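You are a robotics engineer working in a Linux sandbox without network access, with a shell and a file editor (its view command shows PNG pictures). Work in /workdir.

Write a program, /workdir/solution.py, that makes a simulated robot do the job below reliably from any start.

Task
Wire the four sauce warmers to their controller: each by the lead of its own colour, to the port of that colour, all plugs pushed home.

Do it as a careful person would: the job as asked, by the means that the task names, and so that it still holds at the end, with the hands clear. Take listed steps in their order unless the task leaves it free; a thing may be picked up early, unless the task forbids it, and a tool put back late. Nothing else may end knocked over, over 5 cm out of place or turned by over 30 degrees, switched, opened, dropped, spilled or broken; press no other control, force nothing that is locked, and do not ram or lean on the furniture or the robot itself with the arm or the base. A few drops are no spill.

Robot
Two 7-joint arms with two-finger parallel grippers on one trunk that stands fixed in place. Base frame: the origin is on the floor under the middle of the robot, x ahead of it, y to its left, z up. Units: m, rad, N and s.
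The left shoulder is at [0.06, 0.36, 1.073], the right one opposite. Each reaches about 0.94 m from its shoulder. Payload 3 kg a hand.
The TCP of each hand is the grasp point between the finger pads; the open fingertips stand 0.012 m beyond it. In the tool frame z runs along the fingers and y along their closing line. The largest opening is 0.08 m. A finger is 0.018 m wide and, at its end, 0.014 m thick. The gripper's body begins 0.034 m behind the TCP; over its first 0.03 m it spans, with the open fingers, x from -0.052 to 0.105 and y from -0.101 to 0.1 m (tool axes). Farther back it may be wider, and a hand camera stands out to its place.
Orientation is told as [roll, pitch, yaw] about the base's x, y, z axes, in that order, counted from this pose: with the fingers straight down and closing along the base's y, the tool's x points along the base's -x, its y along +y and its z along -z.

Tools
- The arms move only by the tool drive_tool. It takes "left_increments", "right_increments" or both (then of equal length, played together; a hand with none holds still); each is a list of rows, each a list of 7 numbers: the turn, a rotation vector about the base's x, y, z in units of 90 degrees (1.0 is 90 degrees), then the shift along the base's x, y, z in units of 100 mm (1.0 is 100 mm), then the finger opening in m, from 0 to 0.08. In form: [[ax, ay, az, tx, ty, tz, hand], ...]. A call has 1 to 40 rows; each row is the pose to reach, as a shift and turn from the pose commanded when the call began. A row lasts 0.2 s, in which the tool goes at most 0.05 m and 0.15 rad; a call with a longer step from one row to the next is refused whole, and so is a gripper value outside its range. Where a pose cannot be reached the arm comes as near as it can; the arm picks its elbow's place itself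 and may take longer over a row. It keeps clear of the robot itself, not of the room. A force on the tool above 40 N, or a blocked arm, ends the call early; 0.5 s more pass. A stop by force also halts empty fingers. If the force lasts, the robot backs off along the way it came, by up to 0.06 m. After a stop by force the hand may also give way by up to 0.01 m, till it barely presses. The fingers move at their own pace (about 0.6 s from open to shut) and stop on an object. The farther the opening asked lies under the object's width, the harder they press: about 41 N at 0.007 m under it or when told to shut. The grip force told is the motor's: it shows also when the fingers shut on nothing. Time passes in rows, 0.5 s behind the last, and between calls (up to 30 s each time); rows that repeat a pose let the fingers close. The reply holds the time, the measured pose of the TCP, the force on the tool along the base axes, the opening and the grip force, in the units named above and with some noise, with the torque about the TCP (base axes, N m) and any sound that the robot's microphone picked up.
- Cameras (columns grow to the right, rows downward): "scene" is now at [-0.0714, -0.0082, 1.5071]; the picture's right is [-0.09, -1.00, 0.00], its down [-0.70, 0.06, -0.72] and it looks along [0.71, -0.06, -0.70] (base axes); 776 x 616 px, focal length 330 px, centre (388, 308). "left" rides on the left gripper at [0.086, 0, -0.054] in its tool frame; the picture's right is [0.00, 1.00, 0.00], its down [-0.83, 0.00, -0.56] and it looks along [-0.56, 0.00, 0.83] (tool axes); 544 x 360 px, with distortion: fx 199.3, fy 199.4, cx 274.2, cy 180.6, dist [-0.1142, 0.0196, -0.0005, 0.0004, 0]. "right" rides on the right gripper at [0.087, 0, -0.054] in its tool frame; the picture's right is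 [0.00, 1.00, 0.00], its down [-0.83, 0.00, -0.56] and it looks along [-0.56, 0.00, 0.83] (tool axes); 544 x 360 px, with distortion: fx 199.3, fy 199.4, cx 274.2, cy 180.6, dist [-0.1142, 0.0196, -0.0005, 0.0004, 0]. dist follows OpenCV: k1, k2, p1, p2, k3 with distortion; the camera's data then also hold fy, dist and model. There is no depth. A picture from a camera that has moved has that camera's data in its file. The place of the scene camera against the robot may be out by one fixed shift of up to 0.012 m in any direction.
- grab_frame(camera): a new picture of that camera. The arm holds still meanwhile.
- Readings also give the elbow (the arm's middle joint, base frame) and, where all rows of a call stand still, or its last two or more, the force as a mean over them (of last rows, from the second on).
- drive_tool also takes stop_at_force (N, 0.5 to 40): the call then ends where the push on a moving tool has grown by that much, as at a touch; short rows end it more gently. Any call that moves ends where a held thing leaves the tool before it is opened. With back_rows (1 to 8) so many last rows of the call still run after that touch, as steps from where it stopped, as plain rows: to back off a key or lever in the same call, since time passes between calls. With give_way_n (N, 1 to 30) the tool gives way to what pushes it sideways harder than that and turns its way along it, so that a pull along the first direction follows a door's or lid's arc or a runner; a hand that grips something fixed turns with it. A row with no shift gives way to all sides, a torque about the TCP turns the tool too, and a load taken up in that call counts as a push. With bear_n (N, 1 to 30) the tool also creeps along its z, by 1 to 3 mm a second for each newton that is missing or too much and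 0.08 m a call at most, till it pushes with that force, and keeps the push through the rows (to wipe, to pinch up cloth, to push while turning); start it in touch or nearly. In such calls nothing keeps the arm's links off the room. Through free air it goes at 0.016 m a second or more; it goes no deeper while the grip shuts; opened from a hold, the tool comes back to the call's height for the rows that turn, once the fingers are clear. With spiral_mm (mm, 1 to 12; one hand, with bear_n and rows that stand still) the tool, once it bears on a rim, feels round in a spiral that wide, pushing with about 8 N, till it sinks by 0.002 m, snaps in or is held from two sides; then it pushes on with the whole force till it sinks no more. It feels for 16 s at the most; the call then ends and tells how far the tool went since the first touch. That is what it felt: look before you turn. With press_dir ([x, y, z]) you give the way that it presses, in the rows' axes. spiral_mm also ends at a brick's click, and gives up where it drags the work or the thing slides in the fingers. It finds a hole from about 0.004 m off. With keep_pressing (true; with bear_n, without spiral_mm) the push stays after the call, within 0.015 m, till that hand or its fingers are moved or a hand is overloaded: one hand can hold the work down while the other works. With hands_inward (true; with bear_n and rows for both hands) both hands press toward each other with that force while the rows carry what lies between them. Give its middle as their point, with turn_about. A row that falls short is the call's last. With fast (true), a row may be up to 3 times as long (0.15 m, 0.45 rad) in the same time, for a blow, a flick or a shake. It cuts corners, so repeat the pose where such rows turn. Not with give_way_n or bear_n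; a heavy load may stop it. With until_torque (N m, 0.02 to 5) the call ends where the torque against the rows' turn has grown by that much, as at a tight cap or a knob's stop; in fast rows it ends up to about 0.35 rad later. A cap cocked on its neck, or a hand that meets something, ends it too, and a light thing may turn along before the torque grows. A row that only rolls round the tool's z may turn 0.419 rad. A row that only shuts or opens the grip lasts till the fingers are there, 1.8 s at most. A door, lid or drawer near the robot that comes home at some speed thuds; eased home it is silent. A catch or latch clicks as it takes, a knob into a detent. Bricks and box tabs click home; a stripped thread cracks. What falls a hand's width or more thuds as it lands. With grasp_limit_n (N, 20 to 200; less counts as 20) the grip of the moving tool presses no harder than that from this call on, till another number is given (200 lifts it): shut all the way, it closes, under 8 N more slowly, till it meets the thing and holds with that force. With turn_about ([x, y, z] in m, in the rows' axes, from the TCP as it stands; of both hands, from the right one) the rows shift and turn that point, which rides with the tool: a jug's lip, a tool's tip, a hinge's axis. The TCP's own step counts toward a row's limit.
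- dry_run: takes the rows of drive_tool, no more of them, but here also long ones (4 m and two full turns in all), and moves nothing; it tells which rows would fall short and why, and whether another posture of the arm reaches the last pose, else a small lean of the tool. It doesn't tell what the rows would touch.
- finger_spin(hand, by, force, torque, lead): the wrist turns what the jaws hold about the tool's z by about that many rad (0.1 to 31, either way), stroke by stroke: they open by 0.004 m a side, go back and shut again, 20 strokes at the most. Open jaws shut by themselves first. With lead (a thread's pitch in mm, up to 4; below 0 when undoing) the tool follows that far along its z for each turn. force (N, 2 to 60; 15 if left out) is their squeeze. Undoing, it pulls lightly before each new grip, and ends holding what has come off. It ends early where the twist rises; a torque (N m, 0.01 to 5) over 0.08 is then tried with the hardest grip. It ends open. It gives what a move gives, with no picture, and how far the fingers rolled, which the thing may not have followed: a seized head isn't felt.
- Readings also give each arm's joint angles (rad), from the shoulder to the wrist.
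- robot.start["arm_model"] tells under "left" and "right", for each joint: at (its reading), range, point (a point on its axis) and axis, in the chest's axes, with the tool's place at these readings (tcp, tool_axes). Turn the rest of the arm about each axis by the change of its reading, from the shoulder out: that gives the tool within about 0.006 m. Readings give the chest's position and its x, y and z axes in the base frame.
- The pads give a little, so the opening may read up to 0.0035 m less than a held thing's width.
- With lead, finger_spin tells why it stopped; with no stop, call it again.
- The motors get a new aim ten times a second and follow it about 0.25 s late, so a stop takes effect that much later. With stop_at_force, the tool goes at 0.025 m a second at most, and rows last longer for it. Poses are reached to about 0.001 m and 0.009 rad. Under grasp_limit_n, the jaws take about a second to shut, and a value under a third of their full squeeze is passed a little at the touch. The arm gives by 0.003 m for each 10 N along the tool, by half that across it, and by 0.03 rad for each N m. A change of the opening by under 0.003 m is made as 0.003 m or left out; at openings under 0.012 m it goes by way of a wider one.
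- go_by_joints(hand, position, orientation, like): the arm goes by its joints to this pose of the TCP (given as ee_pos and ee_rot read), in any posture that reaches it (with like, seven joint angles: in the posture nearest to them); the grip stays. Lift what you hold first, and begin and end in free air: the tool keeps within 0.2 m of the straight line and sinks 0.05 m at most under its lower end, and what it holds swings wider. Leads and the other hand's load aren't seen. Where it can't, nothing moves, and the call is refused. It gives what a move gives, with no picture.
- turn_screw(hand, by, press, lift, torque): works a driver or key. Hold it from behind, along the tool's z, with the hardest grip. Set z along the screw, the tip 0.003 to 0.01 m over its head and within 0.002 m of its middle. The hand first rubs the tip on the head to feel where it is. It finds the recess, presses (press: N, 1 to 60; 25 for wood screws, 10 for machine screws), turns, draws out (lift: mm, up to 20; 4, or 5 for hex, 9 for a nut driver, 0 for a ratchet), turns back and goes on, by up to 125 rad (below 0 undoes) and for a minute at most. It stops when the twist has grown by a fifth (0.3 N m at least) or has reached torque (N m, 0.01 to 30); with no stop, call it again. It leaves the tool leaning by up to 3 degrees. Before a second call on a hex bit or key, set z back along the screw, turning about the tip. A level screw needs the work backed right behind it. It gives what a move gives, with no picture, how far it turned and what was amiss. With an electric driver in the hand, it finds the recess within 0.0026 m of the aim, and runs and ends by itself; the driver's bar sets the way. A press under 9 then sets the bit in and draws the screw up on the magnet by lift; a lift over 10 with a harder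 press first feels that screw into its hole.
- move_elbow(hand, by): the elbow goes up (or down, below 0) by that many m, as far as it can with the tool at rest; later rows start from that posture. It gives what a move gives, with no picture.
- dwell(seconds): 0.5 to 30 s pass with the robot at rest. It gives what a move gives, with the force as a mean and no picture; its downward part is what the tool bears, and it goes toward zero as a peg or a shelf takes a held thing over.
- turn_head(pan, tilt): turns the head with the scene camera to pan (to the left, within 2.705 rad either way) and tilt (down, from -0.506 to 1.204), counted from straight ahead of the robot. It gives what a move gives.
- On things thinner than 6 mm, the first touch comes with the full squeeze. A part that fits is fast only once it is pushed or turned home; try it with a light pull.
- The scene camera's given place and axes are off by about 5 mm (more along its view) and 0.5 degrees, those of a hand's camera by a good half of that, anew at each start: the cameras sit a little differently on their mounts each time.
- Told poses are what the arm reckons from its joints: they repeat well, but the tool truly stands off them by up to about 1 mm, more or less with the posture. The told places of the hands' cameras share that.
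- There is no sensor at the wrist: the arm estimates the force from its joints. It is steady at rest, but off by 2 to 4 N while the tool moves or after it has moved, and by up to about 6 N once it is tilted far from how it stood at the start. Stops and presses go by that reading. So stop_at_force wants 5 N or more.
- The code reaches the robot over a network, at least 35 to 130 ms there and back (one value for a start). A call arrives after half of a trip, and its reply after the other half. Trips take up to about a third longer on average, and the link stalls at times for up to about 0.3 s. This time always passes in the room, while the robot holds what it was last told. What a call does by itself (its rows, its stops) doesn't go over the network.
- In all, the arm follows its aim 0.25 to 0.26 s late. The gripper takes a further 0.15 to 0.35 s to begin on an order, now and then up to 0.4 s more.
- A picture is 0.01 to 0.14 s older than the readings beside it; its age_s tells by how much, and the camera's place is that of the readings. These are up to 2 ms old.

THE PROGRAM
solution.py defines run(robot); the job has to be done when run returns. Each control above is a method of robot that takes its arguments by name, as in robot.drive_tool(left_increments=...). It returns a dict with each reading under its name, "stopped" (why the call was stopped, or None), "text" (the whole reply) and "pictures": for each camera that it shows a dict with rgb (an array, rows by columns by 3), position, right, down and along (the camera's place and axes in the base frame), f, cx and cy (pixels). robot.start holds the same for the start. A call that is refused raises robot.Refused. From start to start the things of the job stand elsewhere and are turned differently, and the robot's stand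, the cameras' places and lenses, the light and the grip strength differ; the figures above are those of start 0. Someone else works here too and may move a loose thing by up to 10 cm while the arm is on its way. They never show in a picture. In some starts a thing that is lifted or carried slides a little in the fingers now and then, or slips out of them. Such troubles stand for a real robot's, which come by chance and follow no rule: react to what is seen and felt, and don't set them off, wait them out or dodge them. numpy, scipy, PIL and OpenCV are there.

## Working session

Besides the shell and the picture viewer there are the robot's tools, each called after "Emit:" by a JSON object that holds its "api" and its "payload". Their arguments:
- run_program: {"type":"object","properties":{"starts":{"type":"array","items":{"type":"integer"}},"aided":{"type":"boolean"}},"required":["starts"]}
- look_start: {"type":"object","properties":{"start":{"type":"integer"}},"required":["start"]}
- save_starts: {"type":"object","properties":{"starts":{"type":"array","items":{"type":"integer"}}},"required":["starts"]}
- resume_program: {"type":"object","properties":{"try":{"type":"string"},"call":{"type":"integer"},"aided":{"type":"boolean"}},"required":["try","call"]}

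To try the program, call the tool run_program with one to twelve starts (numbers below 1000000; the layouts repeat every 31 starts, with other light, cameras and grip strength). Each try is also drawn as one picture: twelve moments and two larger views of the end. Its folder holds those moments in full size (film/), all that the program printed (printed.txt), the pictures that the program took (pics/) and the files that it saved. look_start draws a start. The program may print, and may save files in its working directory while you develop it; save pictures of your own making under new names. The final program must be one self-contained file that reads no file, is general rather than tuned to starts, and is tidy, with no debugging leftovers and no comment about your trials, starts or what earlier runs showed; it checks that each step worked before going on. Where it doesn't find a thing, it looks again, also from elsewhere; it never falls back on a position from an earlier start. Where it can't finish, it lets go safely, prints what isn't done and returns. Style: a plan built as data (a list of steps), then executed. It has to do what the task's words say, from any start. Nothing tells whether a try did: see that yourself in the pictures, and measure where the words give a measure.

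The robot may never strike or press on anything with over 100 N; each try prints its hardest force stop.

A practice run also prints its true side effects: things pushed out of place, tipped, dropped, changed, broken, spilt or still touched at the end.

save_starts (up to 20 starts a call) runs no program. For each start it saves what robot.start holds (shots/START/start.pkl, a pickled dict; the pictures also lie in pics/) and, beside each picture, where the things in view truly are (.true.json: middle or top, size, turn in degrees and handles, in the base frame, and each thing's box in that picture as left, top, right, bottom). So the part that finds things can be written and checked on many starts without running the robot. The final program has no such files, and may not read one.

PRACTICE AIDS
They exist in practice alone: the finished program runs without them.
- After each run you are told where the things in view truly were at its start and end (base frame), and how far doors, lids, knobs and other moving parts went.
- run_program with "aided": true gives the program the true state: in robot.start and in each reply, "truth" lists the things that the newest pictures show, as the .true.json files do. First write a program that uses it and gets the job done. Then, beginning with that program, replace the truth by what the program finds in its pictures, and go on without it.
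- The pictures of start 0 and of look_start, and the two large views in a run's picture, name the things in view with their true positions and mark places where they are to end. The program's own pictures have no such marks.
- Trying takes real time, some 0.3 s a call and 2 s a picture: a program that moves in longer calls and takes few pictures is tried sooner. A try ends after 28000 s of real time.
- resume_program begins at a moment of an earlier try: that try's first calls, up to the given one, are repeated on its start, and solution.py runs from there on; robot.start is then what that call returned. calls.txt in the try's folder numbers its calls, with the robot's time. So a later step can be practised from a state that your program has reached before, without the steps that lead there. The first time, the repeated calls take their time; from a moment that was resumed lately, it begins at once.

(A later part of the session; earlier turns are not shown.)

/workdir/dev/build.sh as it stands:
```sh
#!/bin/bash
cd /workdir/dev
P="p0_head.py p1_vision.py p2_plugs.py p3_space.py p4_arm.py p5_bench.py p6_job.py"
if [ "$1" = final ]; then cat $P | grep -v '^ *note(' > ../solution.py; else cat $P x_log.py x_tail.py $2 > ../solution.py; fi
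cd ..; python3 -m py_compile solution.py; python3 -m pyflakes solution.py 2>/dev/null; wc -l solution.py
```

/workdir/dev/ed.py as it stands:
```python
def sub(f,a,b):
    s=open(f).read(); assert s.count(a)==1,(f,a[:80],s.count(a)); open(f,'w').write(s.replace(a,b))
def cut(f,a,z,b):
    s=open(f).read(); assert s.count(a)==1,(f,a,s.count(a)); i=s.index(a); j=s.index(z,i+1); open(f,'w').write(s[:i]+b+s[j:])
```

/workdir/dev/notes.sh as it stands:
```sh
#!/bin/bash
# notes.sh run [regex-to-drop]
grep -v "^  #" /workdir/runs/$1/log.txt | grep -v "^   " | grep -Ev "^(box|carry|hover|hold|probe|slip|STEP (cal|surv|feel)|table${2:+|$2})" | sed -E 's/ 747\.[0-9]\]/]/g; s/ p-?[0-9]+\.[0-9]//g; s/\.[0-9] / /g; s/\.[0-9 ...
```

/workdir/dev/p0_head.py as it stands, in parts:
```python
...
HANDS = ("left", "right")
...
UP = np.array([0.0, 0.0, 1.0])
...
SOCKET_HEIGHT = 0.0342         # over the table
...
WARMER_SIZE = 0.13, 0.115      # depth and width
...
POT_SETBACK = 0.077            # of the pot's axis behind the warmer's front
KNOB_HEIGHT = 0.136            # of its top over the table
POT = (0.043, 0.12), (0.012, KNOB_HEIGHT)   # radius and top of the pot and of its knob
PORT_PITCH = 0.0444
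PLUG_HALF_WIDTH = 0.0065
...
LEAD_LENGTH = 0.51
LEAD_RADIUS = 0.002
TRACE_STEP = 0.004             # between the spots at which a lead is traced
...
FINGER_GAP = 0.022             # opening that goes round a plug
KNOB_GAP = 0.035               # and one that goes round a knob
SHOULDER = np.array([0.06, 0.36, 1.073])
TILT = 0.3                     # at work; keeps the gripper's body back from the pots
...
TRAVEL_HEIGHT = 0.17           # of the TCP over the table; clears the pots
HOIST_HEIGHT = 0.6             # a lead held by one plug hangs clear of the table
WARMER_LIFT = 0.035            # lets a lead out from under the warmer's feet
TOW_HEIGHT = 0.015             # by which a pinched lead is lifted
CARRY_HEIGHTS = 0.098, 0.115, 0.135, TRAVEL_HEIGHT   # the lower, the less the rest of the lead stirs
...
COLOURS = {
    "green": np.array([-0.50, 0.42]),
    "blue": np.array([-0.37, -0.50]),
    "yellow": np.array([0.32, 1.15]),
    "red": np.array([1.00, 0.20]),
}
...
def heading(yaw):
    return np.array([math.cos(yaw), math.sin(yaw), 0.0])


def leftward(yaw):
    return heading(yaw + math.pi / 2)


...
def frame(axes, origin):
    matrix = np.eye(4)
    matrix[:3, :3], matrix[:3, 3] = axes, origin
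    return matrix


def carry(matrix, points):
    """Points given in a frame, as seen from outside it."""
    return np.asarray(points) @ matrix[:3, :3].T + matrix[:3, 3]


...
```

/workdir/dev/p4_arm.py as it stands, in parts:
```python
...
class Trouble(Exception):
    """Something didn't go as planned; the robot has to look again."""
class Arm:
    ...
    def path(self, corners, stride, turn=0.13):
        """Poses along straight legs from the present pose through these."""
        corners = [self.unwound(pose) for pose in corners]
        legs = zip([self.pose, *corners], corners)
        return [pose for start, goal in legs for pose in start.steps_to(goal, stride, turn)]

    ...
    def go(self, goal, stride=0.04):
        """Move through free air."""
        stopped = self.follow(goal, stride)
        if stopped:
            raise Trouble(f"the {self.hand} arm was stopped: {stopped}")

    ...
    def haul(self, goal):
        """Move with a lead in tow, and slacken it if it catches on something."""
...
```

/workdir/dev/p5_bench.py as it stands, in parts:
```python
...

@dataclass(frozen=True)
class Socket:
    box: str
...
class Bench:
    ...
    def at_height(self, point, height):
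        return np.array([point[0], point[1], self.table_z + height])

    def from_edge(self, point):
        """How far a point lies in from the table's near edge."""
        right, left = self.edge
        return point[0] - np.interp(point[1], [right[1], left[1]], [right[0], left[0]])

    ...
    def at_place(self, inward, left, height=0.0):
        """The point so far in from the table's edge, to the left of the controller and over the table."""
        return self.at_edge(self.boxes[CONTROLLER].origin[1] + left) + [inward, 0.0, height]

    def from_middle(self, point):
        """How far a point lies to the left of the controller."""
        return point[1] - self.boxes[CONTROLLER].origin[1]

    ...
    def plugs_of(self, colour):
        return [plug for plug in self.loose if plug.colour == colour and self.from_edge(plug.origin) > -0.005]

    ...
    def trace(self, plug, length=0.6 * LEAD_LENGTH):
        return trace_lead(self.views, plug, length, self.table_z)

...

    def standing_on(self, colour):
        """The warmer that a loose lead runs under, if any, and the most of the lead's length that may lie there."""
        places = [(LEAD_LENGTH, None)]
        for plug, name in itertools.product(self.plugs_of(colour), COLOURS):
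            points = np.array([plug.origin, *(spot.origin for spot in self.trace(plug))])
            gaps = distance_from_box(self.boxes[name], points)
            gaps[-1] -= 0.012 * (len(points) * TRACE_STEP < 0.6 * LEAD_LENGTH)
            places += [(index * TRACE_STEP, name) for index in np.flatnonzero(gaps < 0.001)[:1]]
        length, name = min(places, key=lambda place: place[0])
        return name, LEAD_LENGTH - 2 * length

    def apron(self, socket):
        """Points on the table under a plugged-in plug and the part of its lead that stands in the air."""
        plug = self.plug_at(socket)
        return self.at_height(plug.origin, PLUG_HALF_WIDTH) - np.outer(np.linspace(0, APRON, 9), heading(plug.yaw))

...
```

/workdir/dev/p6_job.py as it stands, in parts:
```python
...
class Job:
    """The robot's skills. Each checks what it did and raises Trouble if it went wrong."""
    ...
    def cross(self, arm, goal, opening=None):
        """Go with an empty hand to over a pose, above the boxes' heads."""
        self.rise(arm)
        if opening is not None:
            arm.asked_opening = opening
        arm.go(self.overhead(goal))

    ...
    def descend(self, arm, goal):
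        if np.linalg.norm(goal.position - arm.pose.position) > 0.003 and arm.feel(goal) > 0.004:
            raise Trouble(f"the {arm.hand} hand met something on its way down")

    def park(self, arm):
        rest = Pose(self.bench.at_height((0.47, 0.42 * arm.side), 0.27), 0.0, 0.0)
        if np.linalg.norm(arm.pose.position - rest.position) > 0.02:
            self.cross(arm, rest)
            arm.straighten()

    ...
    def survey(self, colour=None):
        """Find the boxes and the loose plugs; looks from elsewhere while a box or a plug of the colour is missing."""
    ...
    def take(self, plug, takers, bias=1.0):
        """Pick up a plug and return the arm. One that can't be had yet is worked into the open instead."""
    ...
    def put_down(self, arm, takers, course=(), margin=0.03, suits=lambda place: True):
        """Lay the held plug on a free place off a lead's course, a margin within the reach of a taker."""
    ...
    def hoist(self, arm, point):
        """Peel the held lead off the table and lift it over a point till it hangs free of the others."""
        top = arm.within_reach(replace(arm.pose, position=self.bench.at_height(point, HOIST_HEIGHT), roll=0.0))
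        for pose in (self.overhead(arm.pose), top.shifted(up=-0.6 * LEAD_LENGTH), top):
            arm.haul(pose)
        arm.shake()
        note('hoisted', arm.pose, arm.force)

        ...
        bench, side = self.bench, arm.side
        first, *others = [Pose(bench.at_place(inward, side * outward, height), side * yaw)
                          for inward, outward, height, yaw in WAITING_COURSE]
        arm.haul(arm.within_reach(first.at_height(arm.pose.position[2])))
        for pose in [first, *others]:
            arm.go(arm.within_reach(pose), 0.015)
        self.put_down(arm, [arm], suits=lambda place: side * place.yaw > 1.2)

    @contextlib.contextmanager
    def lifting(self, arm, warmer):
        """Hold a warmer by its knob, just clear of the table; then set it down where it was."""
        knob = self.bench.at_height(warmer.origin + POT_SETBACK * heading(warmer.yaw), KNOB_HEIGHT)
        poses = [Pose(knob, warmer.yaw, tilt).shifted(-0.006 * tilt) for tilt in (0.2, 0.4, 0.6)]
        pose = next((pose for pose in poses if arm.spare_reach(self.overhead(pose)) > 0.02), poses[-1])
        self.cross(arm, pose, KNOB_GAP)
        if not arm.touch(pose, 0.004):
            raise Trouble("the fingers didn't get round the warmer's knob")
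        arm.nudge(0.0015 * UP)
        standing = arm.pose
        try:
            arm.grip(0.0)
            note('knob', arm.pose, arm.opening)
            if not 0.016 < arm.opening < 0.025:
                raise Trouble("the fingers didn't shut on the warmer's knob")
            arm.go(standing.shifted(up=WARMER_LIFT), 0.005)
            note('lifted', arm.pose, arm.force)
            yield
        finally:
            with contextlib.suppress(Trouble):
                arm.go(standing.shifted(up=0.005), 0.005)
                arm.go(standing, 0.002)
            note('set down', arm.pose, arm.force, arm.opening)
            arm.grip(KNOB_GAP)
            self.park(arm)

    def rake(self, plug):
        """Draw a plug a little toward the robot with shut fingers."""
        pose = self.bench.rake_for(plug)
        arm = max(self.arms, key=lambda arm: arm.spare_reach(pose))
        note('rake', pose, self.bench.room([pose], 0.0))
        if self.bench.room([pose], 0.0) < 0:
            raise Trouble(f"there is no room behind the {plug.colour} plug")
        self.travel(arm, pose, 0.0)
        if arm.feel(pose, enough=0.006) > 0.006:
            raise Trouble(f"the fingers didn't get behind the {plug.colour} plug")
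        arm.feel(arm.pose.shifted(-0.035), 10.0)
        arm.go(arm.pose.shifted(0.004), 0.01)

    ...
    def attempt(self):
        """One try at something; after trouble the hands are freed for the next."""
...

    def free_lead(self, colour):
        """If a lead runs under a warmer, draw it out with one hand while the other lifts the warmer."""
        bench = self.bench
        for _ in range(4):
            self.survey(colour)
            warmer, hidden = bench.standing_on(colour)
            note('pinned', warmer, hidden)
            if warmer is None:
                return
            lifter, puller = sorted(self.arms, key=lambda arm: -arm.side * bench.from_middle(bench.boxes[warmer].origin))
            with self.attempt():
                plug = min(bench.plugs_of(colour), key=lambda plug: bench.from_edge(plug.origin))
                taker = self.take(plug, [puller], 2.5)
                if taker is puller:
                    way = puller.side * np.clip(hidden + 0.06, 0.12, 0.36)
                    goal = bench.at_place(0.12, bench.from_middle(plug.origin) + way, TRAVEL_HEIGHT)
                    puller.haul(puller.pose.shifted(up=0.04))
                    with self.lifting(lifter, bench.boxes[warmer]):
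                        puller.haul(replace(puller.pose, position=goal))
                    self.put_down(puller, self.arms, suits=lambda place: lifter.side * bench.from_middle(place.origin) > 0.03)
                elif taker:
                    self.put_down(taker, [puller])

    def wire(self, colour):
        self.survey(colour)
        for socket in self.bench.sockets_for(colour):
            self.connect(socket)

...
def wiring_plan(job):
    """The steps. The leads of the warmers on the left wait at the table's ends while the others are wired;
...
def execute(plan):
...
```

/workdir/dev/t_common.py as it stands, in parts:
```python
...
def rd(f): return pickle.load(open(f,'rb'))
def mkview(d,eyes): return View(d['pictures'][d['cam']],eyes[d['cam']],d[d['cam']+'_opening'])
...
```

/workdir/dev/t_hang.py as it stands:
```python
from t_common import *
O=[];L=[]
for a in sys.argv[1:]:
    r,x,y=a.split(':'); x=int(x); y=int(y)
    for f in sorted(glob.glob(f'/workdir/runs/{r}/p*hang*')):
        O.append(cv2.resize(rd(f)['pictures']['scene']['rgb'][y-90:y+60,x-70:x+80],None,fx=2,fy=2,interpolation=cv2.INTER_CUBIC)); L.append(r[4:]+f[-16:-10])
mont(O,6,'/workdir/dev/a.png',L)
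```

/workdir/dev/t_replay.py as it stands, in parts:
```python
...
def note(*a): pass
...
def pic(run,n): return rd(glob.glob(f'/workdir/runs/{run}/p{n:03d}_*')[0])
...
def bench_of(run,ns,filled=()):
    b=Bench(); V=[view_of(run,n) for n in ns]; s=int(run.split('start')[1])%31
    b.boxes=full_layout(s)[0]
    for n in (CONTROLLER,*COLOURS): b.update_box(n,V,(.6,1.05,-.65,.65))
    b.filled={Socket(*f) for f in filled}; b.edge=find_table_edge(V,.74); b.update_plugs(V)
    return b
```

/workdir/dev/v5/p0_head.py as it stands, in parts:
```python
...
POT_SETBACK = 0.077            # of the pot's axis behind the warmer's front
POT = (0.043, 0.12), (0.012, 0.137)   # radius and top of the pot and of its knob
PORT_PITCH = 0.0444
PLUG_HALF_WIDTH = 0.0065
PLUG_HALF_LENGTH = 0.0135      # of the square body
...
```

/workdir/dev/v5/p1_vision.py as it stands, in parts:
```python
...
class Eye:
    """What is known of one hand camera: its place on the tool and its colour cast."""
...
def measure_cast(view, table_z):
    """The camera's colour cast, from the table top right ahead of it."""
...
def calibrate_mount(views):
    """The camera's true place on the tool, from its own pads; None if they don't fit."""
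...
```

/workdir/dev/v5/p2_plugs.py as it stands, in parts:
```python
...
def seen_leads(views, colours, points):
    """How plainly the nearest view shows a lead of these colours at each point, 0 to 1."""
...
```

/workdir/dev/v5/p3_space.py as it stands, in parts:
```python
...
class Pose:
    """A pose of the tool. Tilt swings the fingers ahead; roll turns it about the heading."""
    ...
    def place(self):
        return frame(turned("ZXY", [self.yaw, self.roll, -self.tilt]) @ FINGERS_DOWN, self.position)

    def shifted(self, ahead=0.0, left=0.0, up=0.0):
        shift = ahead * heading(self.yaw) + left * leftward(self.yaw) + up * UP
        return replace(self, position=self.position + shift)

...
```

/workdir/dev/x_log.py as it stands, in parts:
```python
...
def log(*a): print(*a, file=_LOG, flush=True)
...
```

Emit:
{"api": "resume_program", "payload": {"try": "039_start7", "call": 122, "aided": true}}

```text
start 7: the program ran to its end; ended at 305 s after 12 calls; force stops 0; side effects: sw blue lead a is still touched; picture: runs/040_start7/film.png
truly, at the start (base frame, m): red lead middle [0.617, -0.242, 0.743]; red plug middle [0.558, -0.101, 0.746], turned 27.0 degrees; red plug middle [0.595, -0.096, 0.746], turned 54.0 degrees; yellow lead middle [0.504, 0.264, 0.739]; yellow plug middle [0.547, 0.119, 0.746], turned -134.0 degrees; yellow plug middle [0.587, 0.138, 0.746], turned -155.0 degrees; green lead middle [0.65, -0.158, 0.743]; green plug middle [0.624, -0.012, 0.746], turned 175.0 degrees; green plug middle [0.667, -0.006, 0.746], turned 88.0 degrees; blue lead middle [0.688, 0.35, 0.742]; blue plug middle [0.678, 0.2, 0.746], turned 113.0 degrees; blue plug middle [0.722, 0.203, 0.746], turned 78.0 degrees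; pesto warmer middle [0.791, -0.138, 0.808], turned -91.0 degrees; gravy warmer middle [0.773, 0.39, 0.808], turned -85.0 degrees; curry warmer middle [0.827, 0.232, 0.808], turned -89.0 degrees; cream warmer middle [0.816, -0.275, 0.808], turned -96.0 degrees
truly, at the end (base frame, m): red lead middle [0.668, -0.413, 0.743]; red plug middle [0.675, -0.573, 0.749], turned 83.0 degrees; red plug middle [0.589, -0.538, 0.746], turned 12.0 degrees; yellow lead middle [0.652, 0.526, 0.744]; yellow plug middle [0.676, 0.685, 0.748], turned 90.0 degrees; yellow plug middle [0.583, 0.66, 0.746], turned 171.0 degrees; green lead middle [0.642, -0.16, 0.742]; green plug middle [0.621, -0.016, 0.746], turned -58.0 degrees; green plug middle [0.667, -0.006, 0.746], turned 72.0 degrees; blue lead middle [0.692, 0.349, 0.751]; blue plug middle [0.68, 0.2, 0.786], turned -175.0 degrees; blue plug middle [0.722, 0.204, 0.746], turned 13.0 degrees; gravy warmer middle [0.779, 0.395, 0.808], turned -82.0 degrees; curry warmer middle [0.827, 0.232, 0.808], turned -89.0 degrees; warmer controller middle [0.77, 0.048, 0.771], turned -94.0 degrees; pesto warmer middle [0.791, -0.138, 0.808], turned -91.0 degrees
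```

```bash
cd /workdir/runs; grep -E "^T" 040_start7/log.txt | cut -c1-200
```

```text
T 0 [([0.772, 0.39, 0.808], -85.0)] [0.7824, 0.3904, 0.8774] [-0.4, -1.7, 0.6] [-0.11, 0.15, 0.06] 0.0194 30.3 None
T 0 [([0.772, 0.39, 0.808], -85.0)] [0.7822, 0.3906, 0.8774] [0.8, -2.2, -4.5] [-0.19, 0.09, 0.04] 0.0194 29.3 None
T 1 [([0.772, 0.39, 0.808], -85.0)] [0.7821, 0.3909, 0.8775] [3.5, -2.8, -11.0] [-0.16, -0.02, 0.06] 0.0194 30.2 None
T 2 [([0.772, 0.39, 0.809], -85.0)] [0.7812, 0.3914, 0.8781] [1.4, -1.2, -14.1] [-0.07, 0.01, 0.07] 0.0194 30.0 None
T 3 [([0.779, 0.395, 0.809], -82.0)] [0.7825, 0.3921, 0.8892] [-1.1, -1.9, -13.4] [0.23, 0.08, -0.21] 0.0189 28.2 None
T 4 [([0.779, 0.395, 0.808], -82.0)] [0.7829, 0.3917, 0.8932] [-1.0, 0.6, 0.1] [0.05, 0.0, 0.08] 0.0 22.5 stopped in row 1 (left hand): the held thing left the tool; the commanded pose is now the meas
```

```bash
cd /workdir/dev; cat > e_tmp.py <<'E'

def _run(spy):
    def mv(rows, op=0.0, **k): return spy.drive_tool(left_increments=[[*map(float, r), op] for r in rows], **k)
    def tr(tag, rep):
        T = spy.grab_frame(camera='scene')['truth']
        log('T', tag, [(t['centre'], t['yaw']) for t in T if 'gravy' in t['name']], rep['left_ee_pos'], rep['left_wrist_force'], rep['left_wrist_torque'], rep['left_opening'], rep['stopped'])
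    yaw = 0.07
    for name, axis, arm0 in (('back', leftward(yaw), -0.041 * heading(yaw) + 0.136 * UP), ('left', -heading(yaw), -0.045 * leftward(yaw) + 0.136 * UP)):
        a = 0.0
        for b in (0.05, 0.1, 0.15, 0.075, 0.0):
            R = lambda t: Rotation.from_rotvec(axis * t).apply(arm0)
            rows = [[*(axis * (t - a) / (math.pi / 2)), *((R(t) - R(a)) * 10)] for t in np.linspace(a, b, 5)[1:]]
            rep = mv(rows + rows[-1:] * 2); a = b; tr((name, b), rep)
            if rep['stopped']: return
E
./build.sh dev e_tmp.py
```

```text
2205 solution.py
```

Emit:
{"api": "resume_program", "payload": {"try": "039_start7", "call": 122, "aided": true}}

```text
start 7: the program ran to its end; ended at 317 s after 20 calls; force stops 0; side effects: sw gravy is still touched; sw blue lead a is still touched; picture: runs/041_start7/film.png
truly, at the start (base frame, m): red lead middle [0.617, -0.242, 0.743]; red plug middle [0.558, -0.101, 0.746], turned 27.0 degrees; red plug middle [0.595, -0.096, 0.746], turned 54.0 degrees; yellow lead middle [0.504, 0.264, 0.739]; yellow plug middle [0.547, 0.119, 0.746], turned -134.0 degrees; yellow plug middle [0.587, 0.138, 0.746], turned -155.0 degrees; green lead middle [0.65, -0.158, 0.743]; green plug middle [0.624, -0.012, 0.746], turned 175.0 degrees; green plug middle [0.667, -0.006, 0.746], turned 88.0 degrees; blue lead middle [0.688, 0.35, 0.742]; blue plug middle [0.678, 0.2, 0.746], turned 113.0 degrees; blue plug middle [0.722, 0.203, 0.746], turned 78.0 degrees; pesto warmer middle [0.791, -0.138, 0.808], turned -91.0 degrees; gravy warmer middle [0.773, 0.39, 0.808], turned -85.0 degrees; curry warmer middle [0.827, 0.232, 0.808], turned -89.0 degrees; cream warmer middle [0.816, -0.275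, 0.808], turned -96.0 degrees
truly, at the end (base frame, m): red lead middle [0.668, -0.413, 0.743]; red plug middle [0.675, -0.573, 0.749], turned 83.0 degrees; red plug middle [0.589, -0.538, 0.746], turned 12.0 degrees; yellow lead middle [0.65, 0.526, 0.744]; yellow plug middle [0.676, 0.685, 0.748], turned 90.0 degrees; yellow plug middle [0.583, 0.66, 0.746], turned 141.0 degrees; green lead middle [0.642, -0.16, 0.742]; green plug middle [0.667, -0.006, 0.746], turned 72.0 degrees; blue lead middle [0.686, 0.349, 0.75]; blue plug middle [0.68, 0.2, 0.786], turned -175.0 degrees; blue plug middle [0.722, 0.204, 0.746], turned 38.0 degrees; gravy warmer middle [0.772, 0.39, 0.808], turned -85.0 degrees; curry warmer middle [0.827, 0.232, 0.808], turned -89.0 degrees; warmer controller middle [0.77, 0.048, 0.771], turned -94.0 degrees; pesto warmer middle [0.791, -0.138, 0.808], turned -91.0 degrees; utensil crock middle [1.1, 0.65, 0.82], turned -90.0 degrees
```

```bash
cd /workdir/runs; grep -E "^T" 041_start7/log.txt | cut -c1-200
```

```text
T ('back', 0.05) [([0.774, 0.39, 0.81], -85.0)] [0.7866, 0.3906, 0.8788] [-10.4, -3.4, 3.6] [-0.18, 0.12, 0.01] 0.0194 None
T ('back', 0.1) [([0.778, 0.39, 0.813], -85.0)] [0.7932, 0.3912, 0.8808] [-10.5, -3.8, 1.4] [-0.13, 0.06, -0.05] 0.0194 None
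T ('back', 0.15) [([0.782, 0.39, 0.816], -85.0)] [0.8014, 0.3918, 0.8825] [-10.6, -5.5, 5.6] [-0.21, -0.13, -0.11] 0.0194 None
T ('back', 0.075) [([0.776, 0.39, 0.811], -85.0)] [0.7904, 0.3909, 0.8797] [-6.2, -4.0, 1.3] [0.23, 0.49, 0.13] 0.0194 None
T ('back', 0.0) [([0.772, 0.39, 0.808], -85.0)] [0.7821, 0.3905, 0.8772] [0.1, -3.1, 1.8] [0.19, 0.25, 0.21] 0.0194 None
T ('left', 0.05) [([0.772, 0.391, 0.81], -85.0)] [0.7815, 0.3946, 0.8784] [0.9, -8.7, 1.1] [0.25, 0.1, -0.04] 0.0194 None
T ('left', 0.1) [([0.772, 0.395, 0.812], -85.0)] [0.7811, 0.401, 0.8806] [-1.1, -7.5, 0.8] [-0.04, 0.12, -0.07] 0.0194 None
T ('left', 0.15) [([0.771, 0.398, 0.814], -85.0)] [0.7804, 0.4082, 0.8825] [-1.4, -10.0, 2.2] [0.18, 0.12, -0.13] 0.0194 None
T ('left', 0.075) [([0.772, 0.393, 0.811], -85.0)] [0.7812, 0.3979, 0.8796] [0.2, -7.1, 0.0] [-0.07, 0.33, 0.07] 0.0194 None
T ('left', 0.0) [([0.772, 0.39, 0.808], -85.0)] [0.7824, 0.3907, 0.8774] [0.6, -0.6, 1.4] [-0.39, 0.4, -0.17] 0.0194 None
```

```bash
cd /workdir/dev; cat t_replay.py; ls ../shots | tr '\n' ' '; sed -n '/^class Eye/,/^def calibrate_mount/p' p1_vision.py | head -120; ./notes.sh 039_start9 | tail -6; ./notes.sh 039_start1 | head -8
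```

```text
# rebuild a Bench from a run's pictures
from t_common import *
for _f in ('p4_arm','p5_bench'): exec(compile(open(f'/workdir/dev/{_f}.py').read(),_f,'exec'))
def note(*a): pass
def G(a): return f"G(a{a.along*1000:.0f} u{a.turn:.2f} t{a.tilt:.2f} r{a.roll:.2f} c{a.clearance*1000:.0f} s{a.entry*1000:.0f})"
def PL(p): return f"{p.colour}{np.round(p.origin[:2]*1000)} y{math.degrees(p.yaw):.0f}"
def pic(run,n): return rd(glob.glob(f'/workdir/runs/{run}/p{n:03d}_*')[0])
def view_of(run,n): return mkview(pic(run,n),eyes_of('/workdir/runs/'+run))
def bench_of(run,ns,filled=()):
    b=Bench(); V=[view_of(run,n) for n in ns]; s=int(run.split('start')[1])%31
    b.boxes=full_layout(s)[0]
    for n in (CONTROLLER,*COLOURS): b.update_box(n,V,(.6,1.05,-.65,.65))
    b.filled={Socket(*f) for f in filled}; b.edge=find_table_edge(V,.74); b.update_plugs(V)
    return b
0 1 10 11 12 13 14 15 16 17 18 19 2 20 21 22 23 24 25 26 27 28 29 3 30 4 5 6 7 8 9 class Eye:
    """What is known of one hand camera: its place on the tool and its colour cast."""

    def __init__(self, readings, hand):
        camera = picture_frame(readings["pictures"][hand])
        self.told_mount = np.linalg.inv(told_tool(readings, hand)) @ camera
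        self.mount = self.told_mount
        self.cast = np.zeros(2)


def sample(image, pixels):
    """Bilinear samples of an image; zero outside it."""
    flat = np.ascontiguousarray(pixels, np.float32).reshape(-1, pixels.shape[-2], 2)
    return cv2.remap(image, flat, None, cv2.INTER_LINEAR).reshape(pixels.shape[:-1])


class View:
    """One picture of a hand camera, with maps of what each pixel shows."""

    def __init__(self, picture, eye, opening):
        self.picture, self.eye, self.opening = picture, eye, opening
        self.tool = picture_frame(picture) @ np.linalg.inv(eye.told_mount)
        self.camera = self.tool @ eye.mount
        rgb = cv2.GaussianBlur(picture["rgb"].astype(np.float32), (0, 0), 0.6)
        logs = np.log(rgb + 5.0)
        self.chroma = logs[..., :2] - logs[..., 1:]
        self.maps = {"light": np.log(rgb.mean(2) + 10.0)}
        for colour in COLOURS:
            self.maps[colour] = self.likeness(colour, WOOD * (0.4 if colour == "blue" else 1.0), 0.25, 0.75)
            self.maps[colour + " lead"] = self.likeness(colour, WOOD, 0.15, 0.45)
        self.maps["any"] = np.max([self.maps[colour] for colour in COLOURS], axis=0)
        self.clear = self.past_the_hand()

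    def likeness(self, colour, plain, least, full):
        """How much each pixel is of this colour rather than of the plain one, 0 to 1."""
        way = COLOURS[colour] - plain
        off = self.chroma - (self.eye.cast + plain).astype(np.float32)
        along = off @ way / (way @ way)
        across = np.abs(off @ [way[1], -way[0]]) / (way @ way)
        pure = ramp(across / np.maximum(along, 0.3), 0.9, 0.55)
        return (ramp(along, least, full) * pure).astype(np.float32)

    def past_the_hand(self):
        """1 where the view isn't blocked by the camera's own hand."""
        clear = np.ones(self.chroma.shape[:2], np.float32)
        half = self.opening / 2
        for side in (1, -1):
            pad = grid([-0.0095, 0.0095], side * (half + np.array([0.0, 0.0135])), [-0.008, 0.0095])
            root = grid([-0.011, 0.011], side * (half + np.array([0.008, 0.028])), [-0.026, -0.04])
            neck = grid([-0.010, 0.010], side * (half + np.array([0.005, 0.0145])), [-0.007])
            for part in (pad, np.vstack([neck, root])):
                self.blank(clear, carry(self.tool, part))
        rim = self.project(carry(self.tool, grid([0.016], np.linspace(-0.11, 0.11, 23), [-0.030])))
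        width, height = clear.shape[::-1]
        body = np.vstack([[0, rim[0, 1]], rim, [width, rim[-1, 1]], [width, height], [0, height]])
        cv2.fillPoly(clear, [np.round(body).astype(np.int32)], 0.0)
        return clear

    def blank(self, mask, corners):
        """Zero a mask where a convex solid covers the picture."""
        corners = corners[(corners - self.camera[:3, 3]) @ self.camera[:3, 2] > 0.02]
        if len(corners) > 2:
            halfway = (corners[:, None] + corners).reshape(-1, 3) / 2
            pixels = np.clip(self.project(halfway), -2000, 2000).astype(np.float32)
            cv2.fillConvexPoly(mask, np.round(cv2.convexHull(pixels)).astype(np.int32), 0.0)

    def without(self, solids):
        """The same view with these convex solids masked out."""
        view = copy.copy(self)
        view.clear = self.clear.copy()
        for corners in solids:
            self.blank(view.clear, corners)
        return view

    def seen_from(self, tool):
        """The same view, as if the tool had stood in this frame."""
        view = copy.copy(self)
        view.tool, view.camera = tool, tool @ self.eye.mount
        return view

    def project(self, points, camera=None):
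        camera = self.camera if camera is None else camera
        local = (np.asarray(points) - camera[:3, 3]) @ camera[:3, :3]
        depth = np.maximum(local[..., 2], 1e-3)
        x, y = np.clip(local[..., 0] / depth, -4, 4), np.clip(local[..., 1] / depth, -4, 4)
        k1, k2, p1, p2, k3 = self.picture.get("dist", np.zeros(5))
        r2 = x * x + y * y
        radial = 1 + r2 * (k1 + r2 * (k2 + r2 * k3))
        u = x * radial + 2 * p1 * x * y + p2 * (r2 + 2 * x * x)
        v = y * radial + 2 * p2 * x * y + p1 * (r2 + 2 * y * y)
        fx, fy = self.picture["f"], self.picture.get("fy", self.picture["f"])
        return np.stack([fx * u + self.picture["cx"], fy * v + self.picture["cy"]], -1)

    def look_up(self, name, points):
        """A map's values at points in space, and whether the points are in view."""
        pixels = self.project(points)
        return sample(self.maps[name], pixels), sample(self.clear, pixels) > 0.99


def measure_cast(view, table_z):
    """The camera's colour cast, from the table top right ahead of it."""
    x, y = view.camera[:2, 3]
    patch = grid(x + np.linspace(0.06, 0.17, 23), y + np.linspace(-0.2, 0.2, 41), [table_z])
    pixels = view.project(patch)
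    chroma = [np.median(sample(np.ascontiguousarray(view.chroma[..., k]), pixels)) for k in (0, 1)]
    return np.clip(np.array(chroma) - WOOD, -0.12, 0.12)


# ---------------------------------------------------------------- fitting edges

@dataclass
class Edges:
    """Points on the edges of a model; each map rises in the direction `rise`."""
    points: list = field(default_factory=list)
    along: list = field(default_factory=list)
    rise: list = field(default_factory=list)
    maps: list = field(default_factory=list)

    def add(self, point, along, rise, name):
        self.points.append(point)
put red[727. -582 746] y-86 0.0000 0.0000 @83 p16
set aside right red[626 -545 746] y250 red[727 -582 746] y259 @94 p18
STEP free_lead green @94 p18
pinned None -0.5100 @94 p18
STEP free_lead blue @94 p18
pinned None -0.5100 @102 p22
STEP set_aside yellow @28 p10
set aside left yellow[538 145 746] y274 yellow[581 152 746] y271 @33 p12
take yellow[539 145. 746] y272 0.7108 left G(a0 u0.00 t0.30 r0.00 c1 e0) @37 p13
hoisted P[610. 345. 1340.] y-90 t0.30 r-0.00 [-1 -1 1] @48 p14
put yellow[675. 627 746] y86 0.0000 0.0000 @55 p14
set aside left yellow[594 596 746] y99 yellow[674 642 746] y115 @66 p16
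STEP set_aside red @66 p16
set aside right red[598 14 746] y91 red[555 12 746] y92 @66 p16
```

```bash
cd /workdir/dev; cat >> t_replay.py <<'E'
def auto_eyes(run):
    import os
    f=f'/workdir/runs/{run}/eyes2.pkl'
    if not os.path.exists(f):
        D=[rd(g) for g in sorted(glob.glob(f'/workdir/runs/{run}/p0[01]*.pkl'))[:14]]; E={}
        for h in HANDS:
            ds=[d for d in D if d['cam']==h]; e=Eye(ds[0],h)
            k=0
            while abs(ds[k][h+'_ee_rot'][1])>.1:
                m=calibrate_mount([mkview(d,{h:e}) for d in ds[k:k+2]]); k+=2
                if m is not None: e.mount=m
            e.cast=measure_cast(mkview(ds[k],{h:e}),.74); E[h]=(e.told_mount,e.mount,e.cast)
        pickle.dump(E,open(f,'wb'))
    out={}
    for h,(a,b,c) in rd(f).items():
        e=Eye.__new__(Eye); e.told_mount,e.mount,e.cast=a,b,c; out[h]=e
    return out
def view_of(run,n): return mkview(pic(run,n),auto_eyes(run))
def surveys(run):
    """picture-number pairs of the surveys"""
    out=[]; prev=None
    for f in sorted(glob.glob(f'/workdir/runs/{run}/p[0-9]*.pkl')):
        d=rd(f); h=d['cam']; n=int(f.split('/p')[-1][:3])
        ok=h!='scene' and abs(d[h+'_ee_pos'][2]-.98)<.015 and abs(d[h+'_ee_rot'][1])<.1 and abs(d[h+'_ee_pos'][1])<.25
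        if ok and prev==n-1: out.append((n-1,n)); prev=None
        else: prev=n if ok else None
    return out
E
cat > t_tmp.py <<'E'
from t_replay import *
def rim(box,off):
    d,w=WARMER_SIZE; d+=off; w=w/2+off
    c=[[d,-w],[-off,-w],[-off,w],[d,w]]
    P=np.vstack([np.linspace(a,b,120) for a,b in zip(c,c[1:])])
    return carry(box.place,np.c_[P,np.full(len(P),LEAD_RADIUS-SOCKET_HEIGHT)])
runs=sys.argv[1:]
for run in runs:
    S=surveys(run); k=int(os.environ.get('K',0))
    b=bench_of(run,S[k]); out=[]
    for col in ('green','blue'):
        for n in COLOURS:
            v=[seen_leads(b.views,[col],rim(b.boxes[n],o)).max() for o in (.002,.004,.007)]
            if max(v)>.3: out.append(f'{col}@{n} '+' '.join('%.1f'%x for x in v))
    print(run,S[k],out,[b.standing_on(c)[0] for c in ('green','blue')],len(b.loose),flush=True)
E
sed -i '1a import os' t_tmp.py; K=2 python3 t_tmp.py 039_start{1,4,7,9,17,28} & K=-1 python3 t_tmp.py 039_start{1,7,17,28} 036_start{5,21,22,23,29,30} > /tmp/o2; wait; echo; cat /tmp/o2
```

```text
039_start1 (15, 16) ['green@green 0.8 0.9 1.0', 'green@blue 0.8 0.9 0.6'] ['green', None] 8
039_start4 (13, 14) ['blue@yellow 1.0 1.0 1.0'] [None, None] 8
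039_start7 (15, 16) ['blue@green 0.3 0.4 0.4', 'blue@blue 0.0 0.2 0.4', 'blue@red 1.0 1.0 1.0'] [None, 'red'] 7
039_start9 (13, 14) ['blue@yellow 0.0 0.0 0.3', 'blue@red 0.8 0.7 0.7'] [None, None] 7
039_start17 (13, 14) ['blue@yellow 0.8 0.8 0.9'] [None, 'yellow'] 8
039_start28 (13, 14) ['blue@red 0.9 0.9 0.9'] [None, 'red'] 8

039_start1 (25, 26) ['blue@blue 0.1 0.1 0.3'] [None, None] 8
039_start7 (35, 36) ['blue@green 0.4 0.4 0.3', 'blue@blue 0.0 0.2 0.4', 'blue@yellow 0.0 0.7 0.8'] [None, None] 8
039_start17 (25, 26) [] [None, None] 7
039_start28 (23, 24) [] [None, None] 8
036_start5 (21, 22) ['blue@blue 0.0 0.2 0.3', 'blue@yellow 0.0 0.2 0.4'] [None, None] 7
036_start21 (21, 22) [] [None, None] 8
036_start22 (21, 22) [] [None, None] 8
036_start23 (27, 28) ['blue@blue 0.4 0.4 0.4', 'blue@yellow 0.9 1.0 1.0'] [None, None] 8
036_start29 (21, 22) [] [None, None] 8
036_start30 (23, 24) [] [None, None] 7
```

```bash
cd /workdir/dev; cat > e_tmp.py <<'E'

def _run(spy):
    def pic(tag): spy.tag = tag; spy.grab_frame(camera='scene')
    def mv(rows, **k): spy.drive_tool(left_increments=[[*r, 0.0] for r in rows], **k)
    pic('hang0')
    mv([[0,0,0,0,s*0.5,0] for s in (1,-1,1,-1,1,-1,0,0)], fast=True); pic('hang1')
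    mv([[0,0,0,s*0.5,0,0] for s in (1,-1,1,-1,1,-1,0,0)], fast=True); pic('hang2')
    mv([[0,0,0,0,0,0.2*k] for k in range(1,6)]); pic('hang3')
    mv([[0,0,0,0,s*0.5,0] for s in (1,-1,1,-1,1,-1,0,0)], fast=True); pic('hang4')
    mv([[0,0,0,s*0.5,0,0] for s in (1,-1,1,-1,1,-1,0,0)], fast=True); pic('hang5')
E
./build.sh dev e_tmp.py; grep -E "^  #(4[4-9]) " ../runs/039_start1/log.txt | cut -c1-120
```

```text
2201 solution.py
  #44 [70.8 2s] l2 [0.5412, 0.1478, 0.7556] [0.0, -0.297, -1.571] F [-0.9, -2.6, 0.2] op 0.012   
  #45 [77.6 13s] l8 [0.541, 0.1483, 0.91] [0.0, -0.297, -1.571] F [-1.4, -1.7, -0.6] op 0.012 {'stop_at_force': 10.0}  
  #46 [87.8 22s] l13 [0.6103, 0.3451, 1.0342] [0.0, -0.297, -1.571] F [-0.3, -1.4, -1.3] op 0.012 {'stop_at_force': 10.0
  #47 [100.6 36s] l16 [0.6096, 0.3453, 1.3402] [0.0, -0.297, -1.571] F [-0.4, -1.3, -1.6] op 0.012 {'stop_at_force': 10.
  #48 [103.5 8s] l8 [0.6101, 0.3448, 1.3395] [-0.002, -0.299, -1.567] F [-1.7, -1.1, 1.4] op 0.012 {'fast': True}  
  #49 [113.0 24s] l12 [0.5796, 0.5676, 1.3398] [-0.002, -0.299, -1.567] F [-0.7, -2.9, 0.4] op 0.012 {'stop_at_force': 1
```

Emit:
{"api": "resume_program", "payload": {"try": "039_start1", "call": 47, "aided": true}}

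```text
start 1: the program ran to its end; ended at 110 s after 11 calls; force stops 0; side effects: sw yellow lead a is still touched; picture: runs/042_start1/film.png
truly, at the start (base frame, m): red lead middle [0.583, -0.134, 0.742]; red plug middle [0.557, 0.015, 0.746], turned -73.0 degrees; red plug middle [0.601, 0.016, 0.746], turned 6.0 degrees; yellow lead middle [0.555, 0.298, 0.743]; yellow plug middle [0.541, 0.145, 0.746], turned 118.0 degrees; yellow plug middle [0.584, 0.152, 0.746], turned -115.0 degrees; green lead middle [0.786, -0.21, 0.742]; green plug middle [0.679, -0.104, 0.746], turned -42.0 degrees; green plug middle [0.714, -0.078, 0.746], turned -141.0 degrees; blue lead middle [0.62, 0.242, 0.743]; blue plug middle [0.634, 0.095, 0.746], turned -3.0 degrees; blue plug middle [0.677, 0.1, 0.746], turned 25.0 degrees; gravy warmer middle [0.782, 0.329, 0.808], turned -85.0 degrees; curry warmer middle [0.81, 0.19, 0.808], turned -90.0 degrees; warmer controller middle [0.827, 0.004, 0.771], turned -85.0 degrees; pesto warmer middle [0.899, -0.186, 0.808], turned -101.0 degrees
truly, at the end (base frame, m): red lead middle [0.583, -0.134, 0.742]; red plug middle [0.557, 0.015, 0.746], turned -73.0 degrees; red plug middle [0.601, 0.016, 0.746], turned 6.0 degrees; yellow lead middle [0.611, 0.435, 1.174]; yellow plug middle [0.61, 0.359, 1.416], turned 121.0 degrees; yellow plug middle [0.627, 0.465, 0.896], turned 78.0 degrees; green lead middle [0.786, -0.21, 0.742]; green plug middle [0.679, -0.104, 0.746], turned -42.0 degrees; green plug middle [0.714, -0.078, 0.746], turned -141.0 degrees; blue lead middle [0.611, 0.342, 0.754]; blue plug middle [0.627, 0.193, 0.746], turned -177.0 degrees; blue plug middle [0.651, 0.201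, 0.746], turned -161.0 degrees
```

```bash
cd /workdir/dev; python3 t_hang.py 042_start1:270:290
```

```text
(no output)
```

View /workdir/dev/a.png

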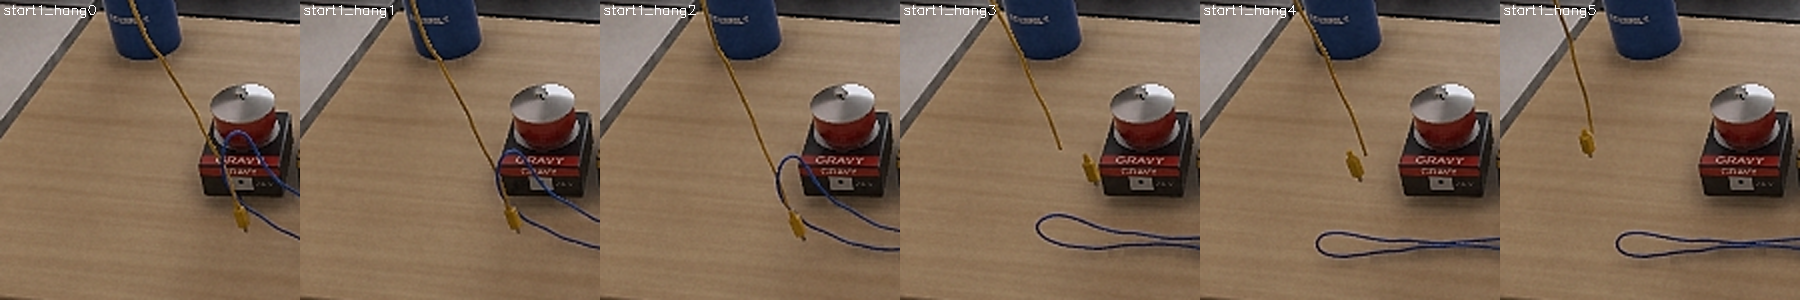

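```bash
cd /workdir/dev; python3 - <<'E'
from ed import *
f='p6_job.py'
sub(f,"top.shifted(up=-0.6 * LEAD_LENGTH), top):","top.at_height(self.bench.table_z + 0.6 * LEAD_LENGTH), top):")
cut(f,'''    @contextlib.contextmanager
    def lifting(''','    def rake(self','''    @contextlib.contextmanager
    def tipping(self, arm, warmer):
        """Lean a warmer back on its rear feet by a push under the rim of its pot; then let it down again."""
        (radius, top), _ = POT
        front = Pose(self.bench.at_height(warmer.origin, 0.0), warmer.yaw, 0.4)
        touching = front.shifted(POT_SETBACK - radius - 0.012, up=top + 0.002)
        pivot = front.shifted(REAR_FEET).position
        swing = Rotation.from_rotvec(TIPPING * leftward(warmer.yaw))
        leaning = Pose(pivot + swing.apply(touching.position - pivot), warmer.yaw, touching.tilt - TIPPING)
        self.cross(arm, touching.shifted(-0.012), 0.0)
        self.descend(arm, touching.shifted(-0.012))
        try:
            for pose in (touching, leaning):
                arm.go(pose, 0.003)
            note('tipped', arm.pose, arm.force)
            if arm.force @ heading(warmer.yaw) > -4:
                raise Trouble("the warmer doesn't lean on the fingers")
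            yield
        finally:
            for pose in (touching, touching.shifted(-0.012)):
                arm.go(pose, 0.003)
            self.park(arm)

''')
cut(f,'    def free_lead(self','    def wire(self','''    def free_lead(self, colour):
        """If a lead runs under a warmer, draw it out with one hand while the other tips the warmer back."""
        bench, draws = self.bench, 0
        for _ in range(5):
            self.survey(colour)
            warmer, hidden = bench.standing_on(colour)
            note('pinned', warmer, hidden)
            if warmer is None or draws == 2:
                return
            pusher, puller = sorted(self.arms, key=lambda arm: -arm.side * bench.from_middle(warmer.origin))
            with self.attempt():
                plug = min(bench.plugs_of(colour), key=lambda plug: bench.from_edge(plug.origin))
                taker = self.take(plug, [puller], 2.5)
                if taker is puller:
                    draws += 1
                    way = puller.side * np.clip(hidden + 0.06, 0.12, 0.36)
                    goal = bench.at_place(0.12, bench.from_middle(plug.origin) + way, TRAVEL_HEIGHT)
                    puller.haul(puller.pose.shifted(up=0.04))
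                    with self.tipping(pusher, warmer):
                        puller.haul(replace(puller.pose, position=goal))
                    self.put_down(puller, self.arms, suits=lambda place: pusher.side * bench.from_middle(place.origin) > 0.03)
                elif taker:
                    self.put_down(taker, [puller])

''')
f='p5_bench.py'
cut(f,'    def standing_on(self','    def apron(self','''    def standing_on(self, colour):
        """The warmer that a loose lead runs under, if any, and the most of the lead's length that may lie there."""
        plugs, places = self.plugs_of(colour), [(LEAD_LENGTH, None)]
        if all(len(self.trace(plug, LEAD_LENGTH)) * TRACE_STEP < 0.85 * LEAD_LENGTH for plug in plugs):
            for plug, name in itertools.product(plugs, COLOURS):
                points = skirt(self.boxes[name])
                points = points[seen_leads(self.views, [colour], points) > 0.6]
                places.append((np.linalg.norm(points - plug.origin, axis=1).min(initial=LEAD_LENGTH), self.boxes[name]))
        way, warmer = min(places, key=lambda place: place[0])
        return warmer, LEAD_LENGTH - 2 * way

''')
sub('p3_space.py','''@dataclass(frozen=True)
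class Grasp:''','''def skirt(warmer):
    """Points where a lead would lie against the front and the sides of a warmer, in the base frame."""
    depth, half = WARMER_SIZE[0], WARMER_SIZE[1] / 2 + LEAD_RADIUS
    corners = np.array([[depth, -half, 0], [-LEAD_RADIUS, -half, 0], [-LEAD_RADIUS, half, 0], [depth, half, 0]])
    points = np.vstack([np.linspace(start, end, 120) for start, end in zip(corners, corners[1:])])
    return carry(warmer.place, points + (LEAD_RADIUS - SOCKET_HEIGHT) * UP)


@dataclass(frozen=True)
class Grasp:''')
f='p0_head.py'
sub(f,'''KNOB_HEIGHT = 0.136            # of its top over the table
POT = (0.043, 0.12), (0.012, KNOB_HEIGHT)   # radius and top of the pot and of its knob
''','''POT = (0.043, 0.12), (0.012, 0.137)   # radius and top of the pot and of its knob
REAR_FEET = 0.118              # behind the warmer's front
''')
sub(f,'''KNOB_GAP = 0.035               # and one that goes round a knob
''','')
sub(f,'''WARMER_LIFT = 0.035            # lets a lead out from under the warmer's feet
''','''TIPPING = 0.15                 # lean of a warmer that lets a lead out from under its front feet
''')
sub(f,'HOIST_HEIGHT = 0.6 ','HOIST_HEIGHT = 0.7 ')
E
cat > t_tmp.py <<'E'
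from t_replay import *
import os
for run in sys.argv[1:]:
    S=surveys(run); k=int(os.environ.get('K',0))
    b=bench_of(run,S[k])
    print(run,[(w and w.colours,round(h,2),[len(b.trace(p,LEAD_LENGTH))*4 for p in b.plugs_of(c)]) for c in ('green','blue') for w,h in [b.standing_on(c)]],flush=True)
E
K=2 python3 t_tmp.py 039_start{1,4,7,9,17,28} & K=-1 python3 t_tmp.py 039_start{1,7,17,28} 036_start{5,23} > /tmp/o2; wait; echo; cat /tmp/o2
cat > e_free.py <<'E'

def _run(spy):
    job = Job(spy)
    execute([(job.calibrate,), (job.survey,), (job.feel_table,)])
    _tipping = job.tipping
    @contextlib.contextmanager
    def tipping(arm, warmer):
        def tr(): log('T', [(t['centre'], t['yaw']) for t in spy.grab_frame(camera='scene')['truth'] if 'warmer' in t['name'] and np.linalg.norm(t['centre'] - warmer.origin) < 0.1])
        with _tipping(arm, warmer):
            tr(); yield
        tr()
    job.tipping = tipping
    execute(wiring_plan(job)[:4]); job.surveyed = False; job.survey()
E
./build.sh dev e_free.py
```

```text
039_start1 [(None, -0.51, [512, 512]), (None, -0.51, [304, 304])]
039_start4 [(None, -0.51, [512, 512]), (None, -0.51, [512, 512])]
039_start7 [(None, -0.51, [512, 512]), (('red',), np.float64(0.27), [188, 268])]
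039_start9 [(None, -0.51, [512, 512]), (('red',), np.float64(0.13), [4])]
039_start17 [(None, -0.51, [512, 512]), (('yellow',), np.float64(0.25), [116, 128])]
039_start28 [(None, -0.51, [512, 512]), (('red',), np.float64(0.22), [180, 136])]

039_start1 [(None, -0.51, [332, 176]), (None, -0.51, [304, 304])]
039_start7 [(None, -0.51, [512, 512]), (None, -0.51, [512, 512])]
039_start17 [(None, -0.51, [512, 512]), (None, -0.51, [512, 512])]
039_start28 [(None, -0.51, [512, 512]), (None, -0.51, [512, 512])]
036_start5 [(None, -0.51, [512, 512]), (None, -0.51, [12])]
036_start23 [(None, -0.51, [512, 512]), (None, -0.51, [512, 512])]
2208 solution.py
```

```bash
cd /workdir/dev; sed -i 's/execute(wiring_plan(job)\[:4\]); job.surveyed = False; job.survey()/execute(wiring_plan(job)); execute([(job.stand_clear,)]); print("home:", len(job.bench.home))/' e_free.py; ./build.sh dev e_free.py
```

```text
2208 solution.py
```

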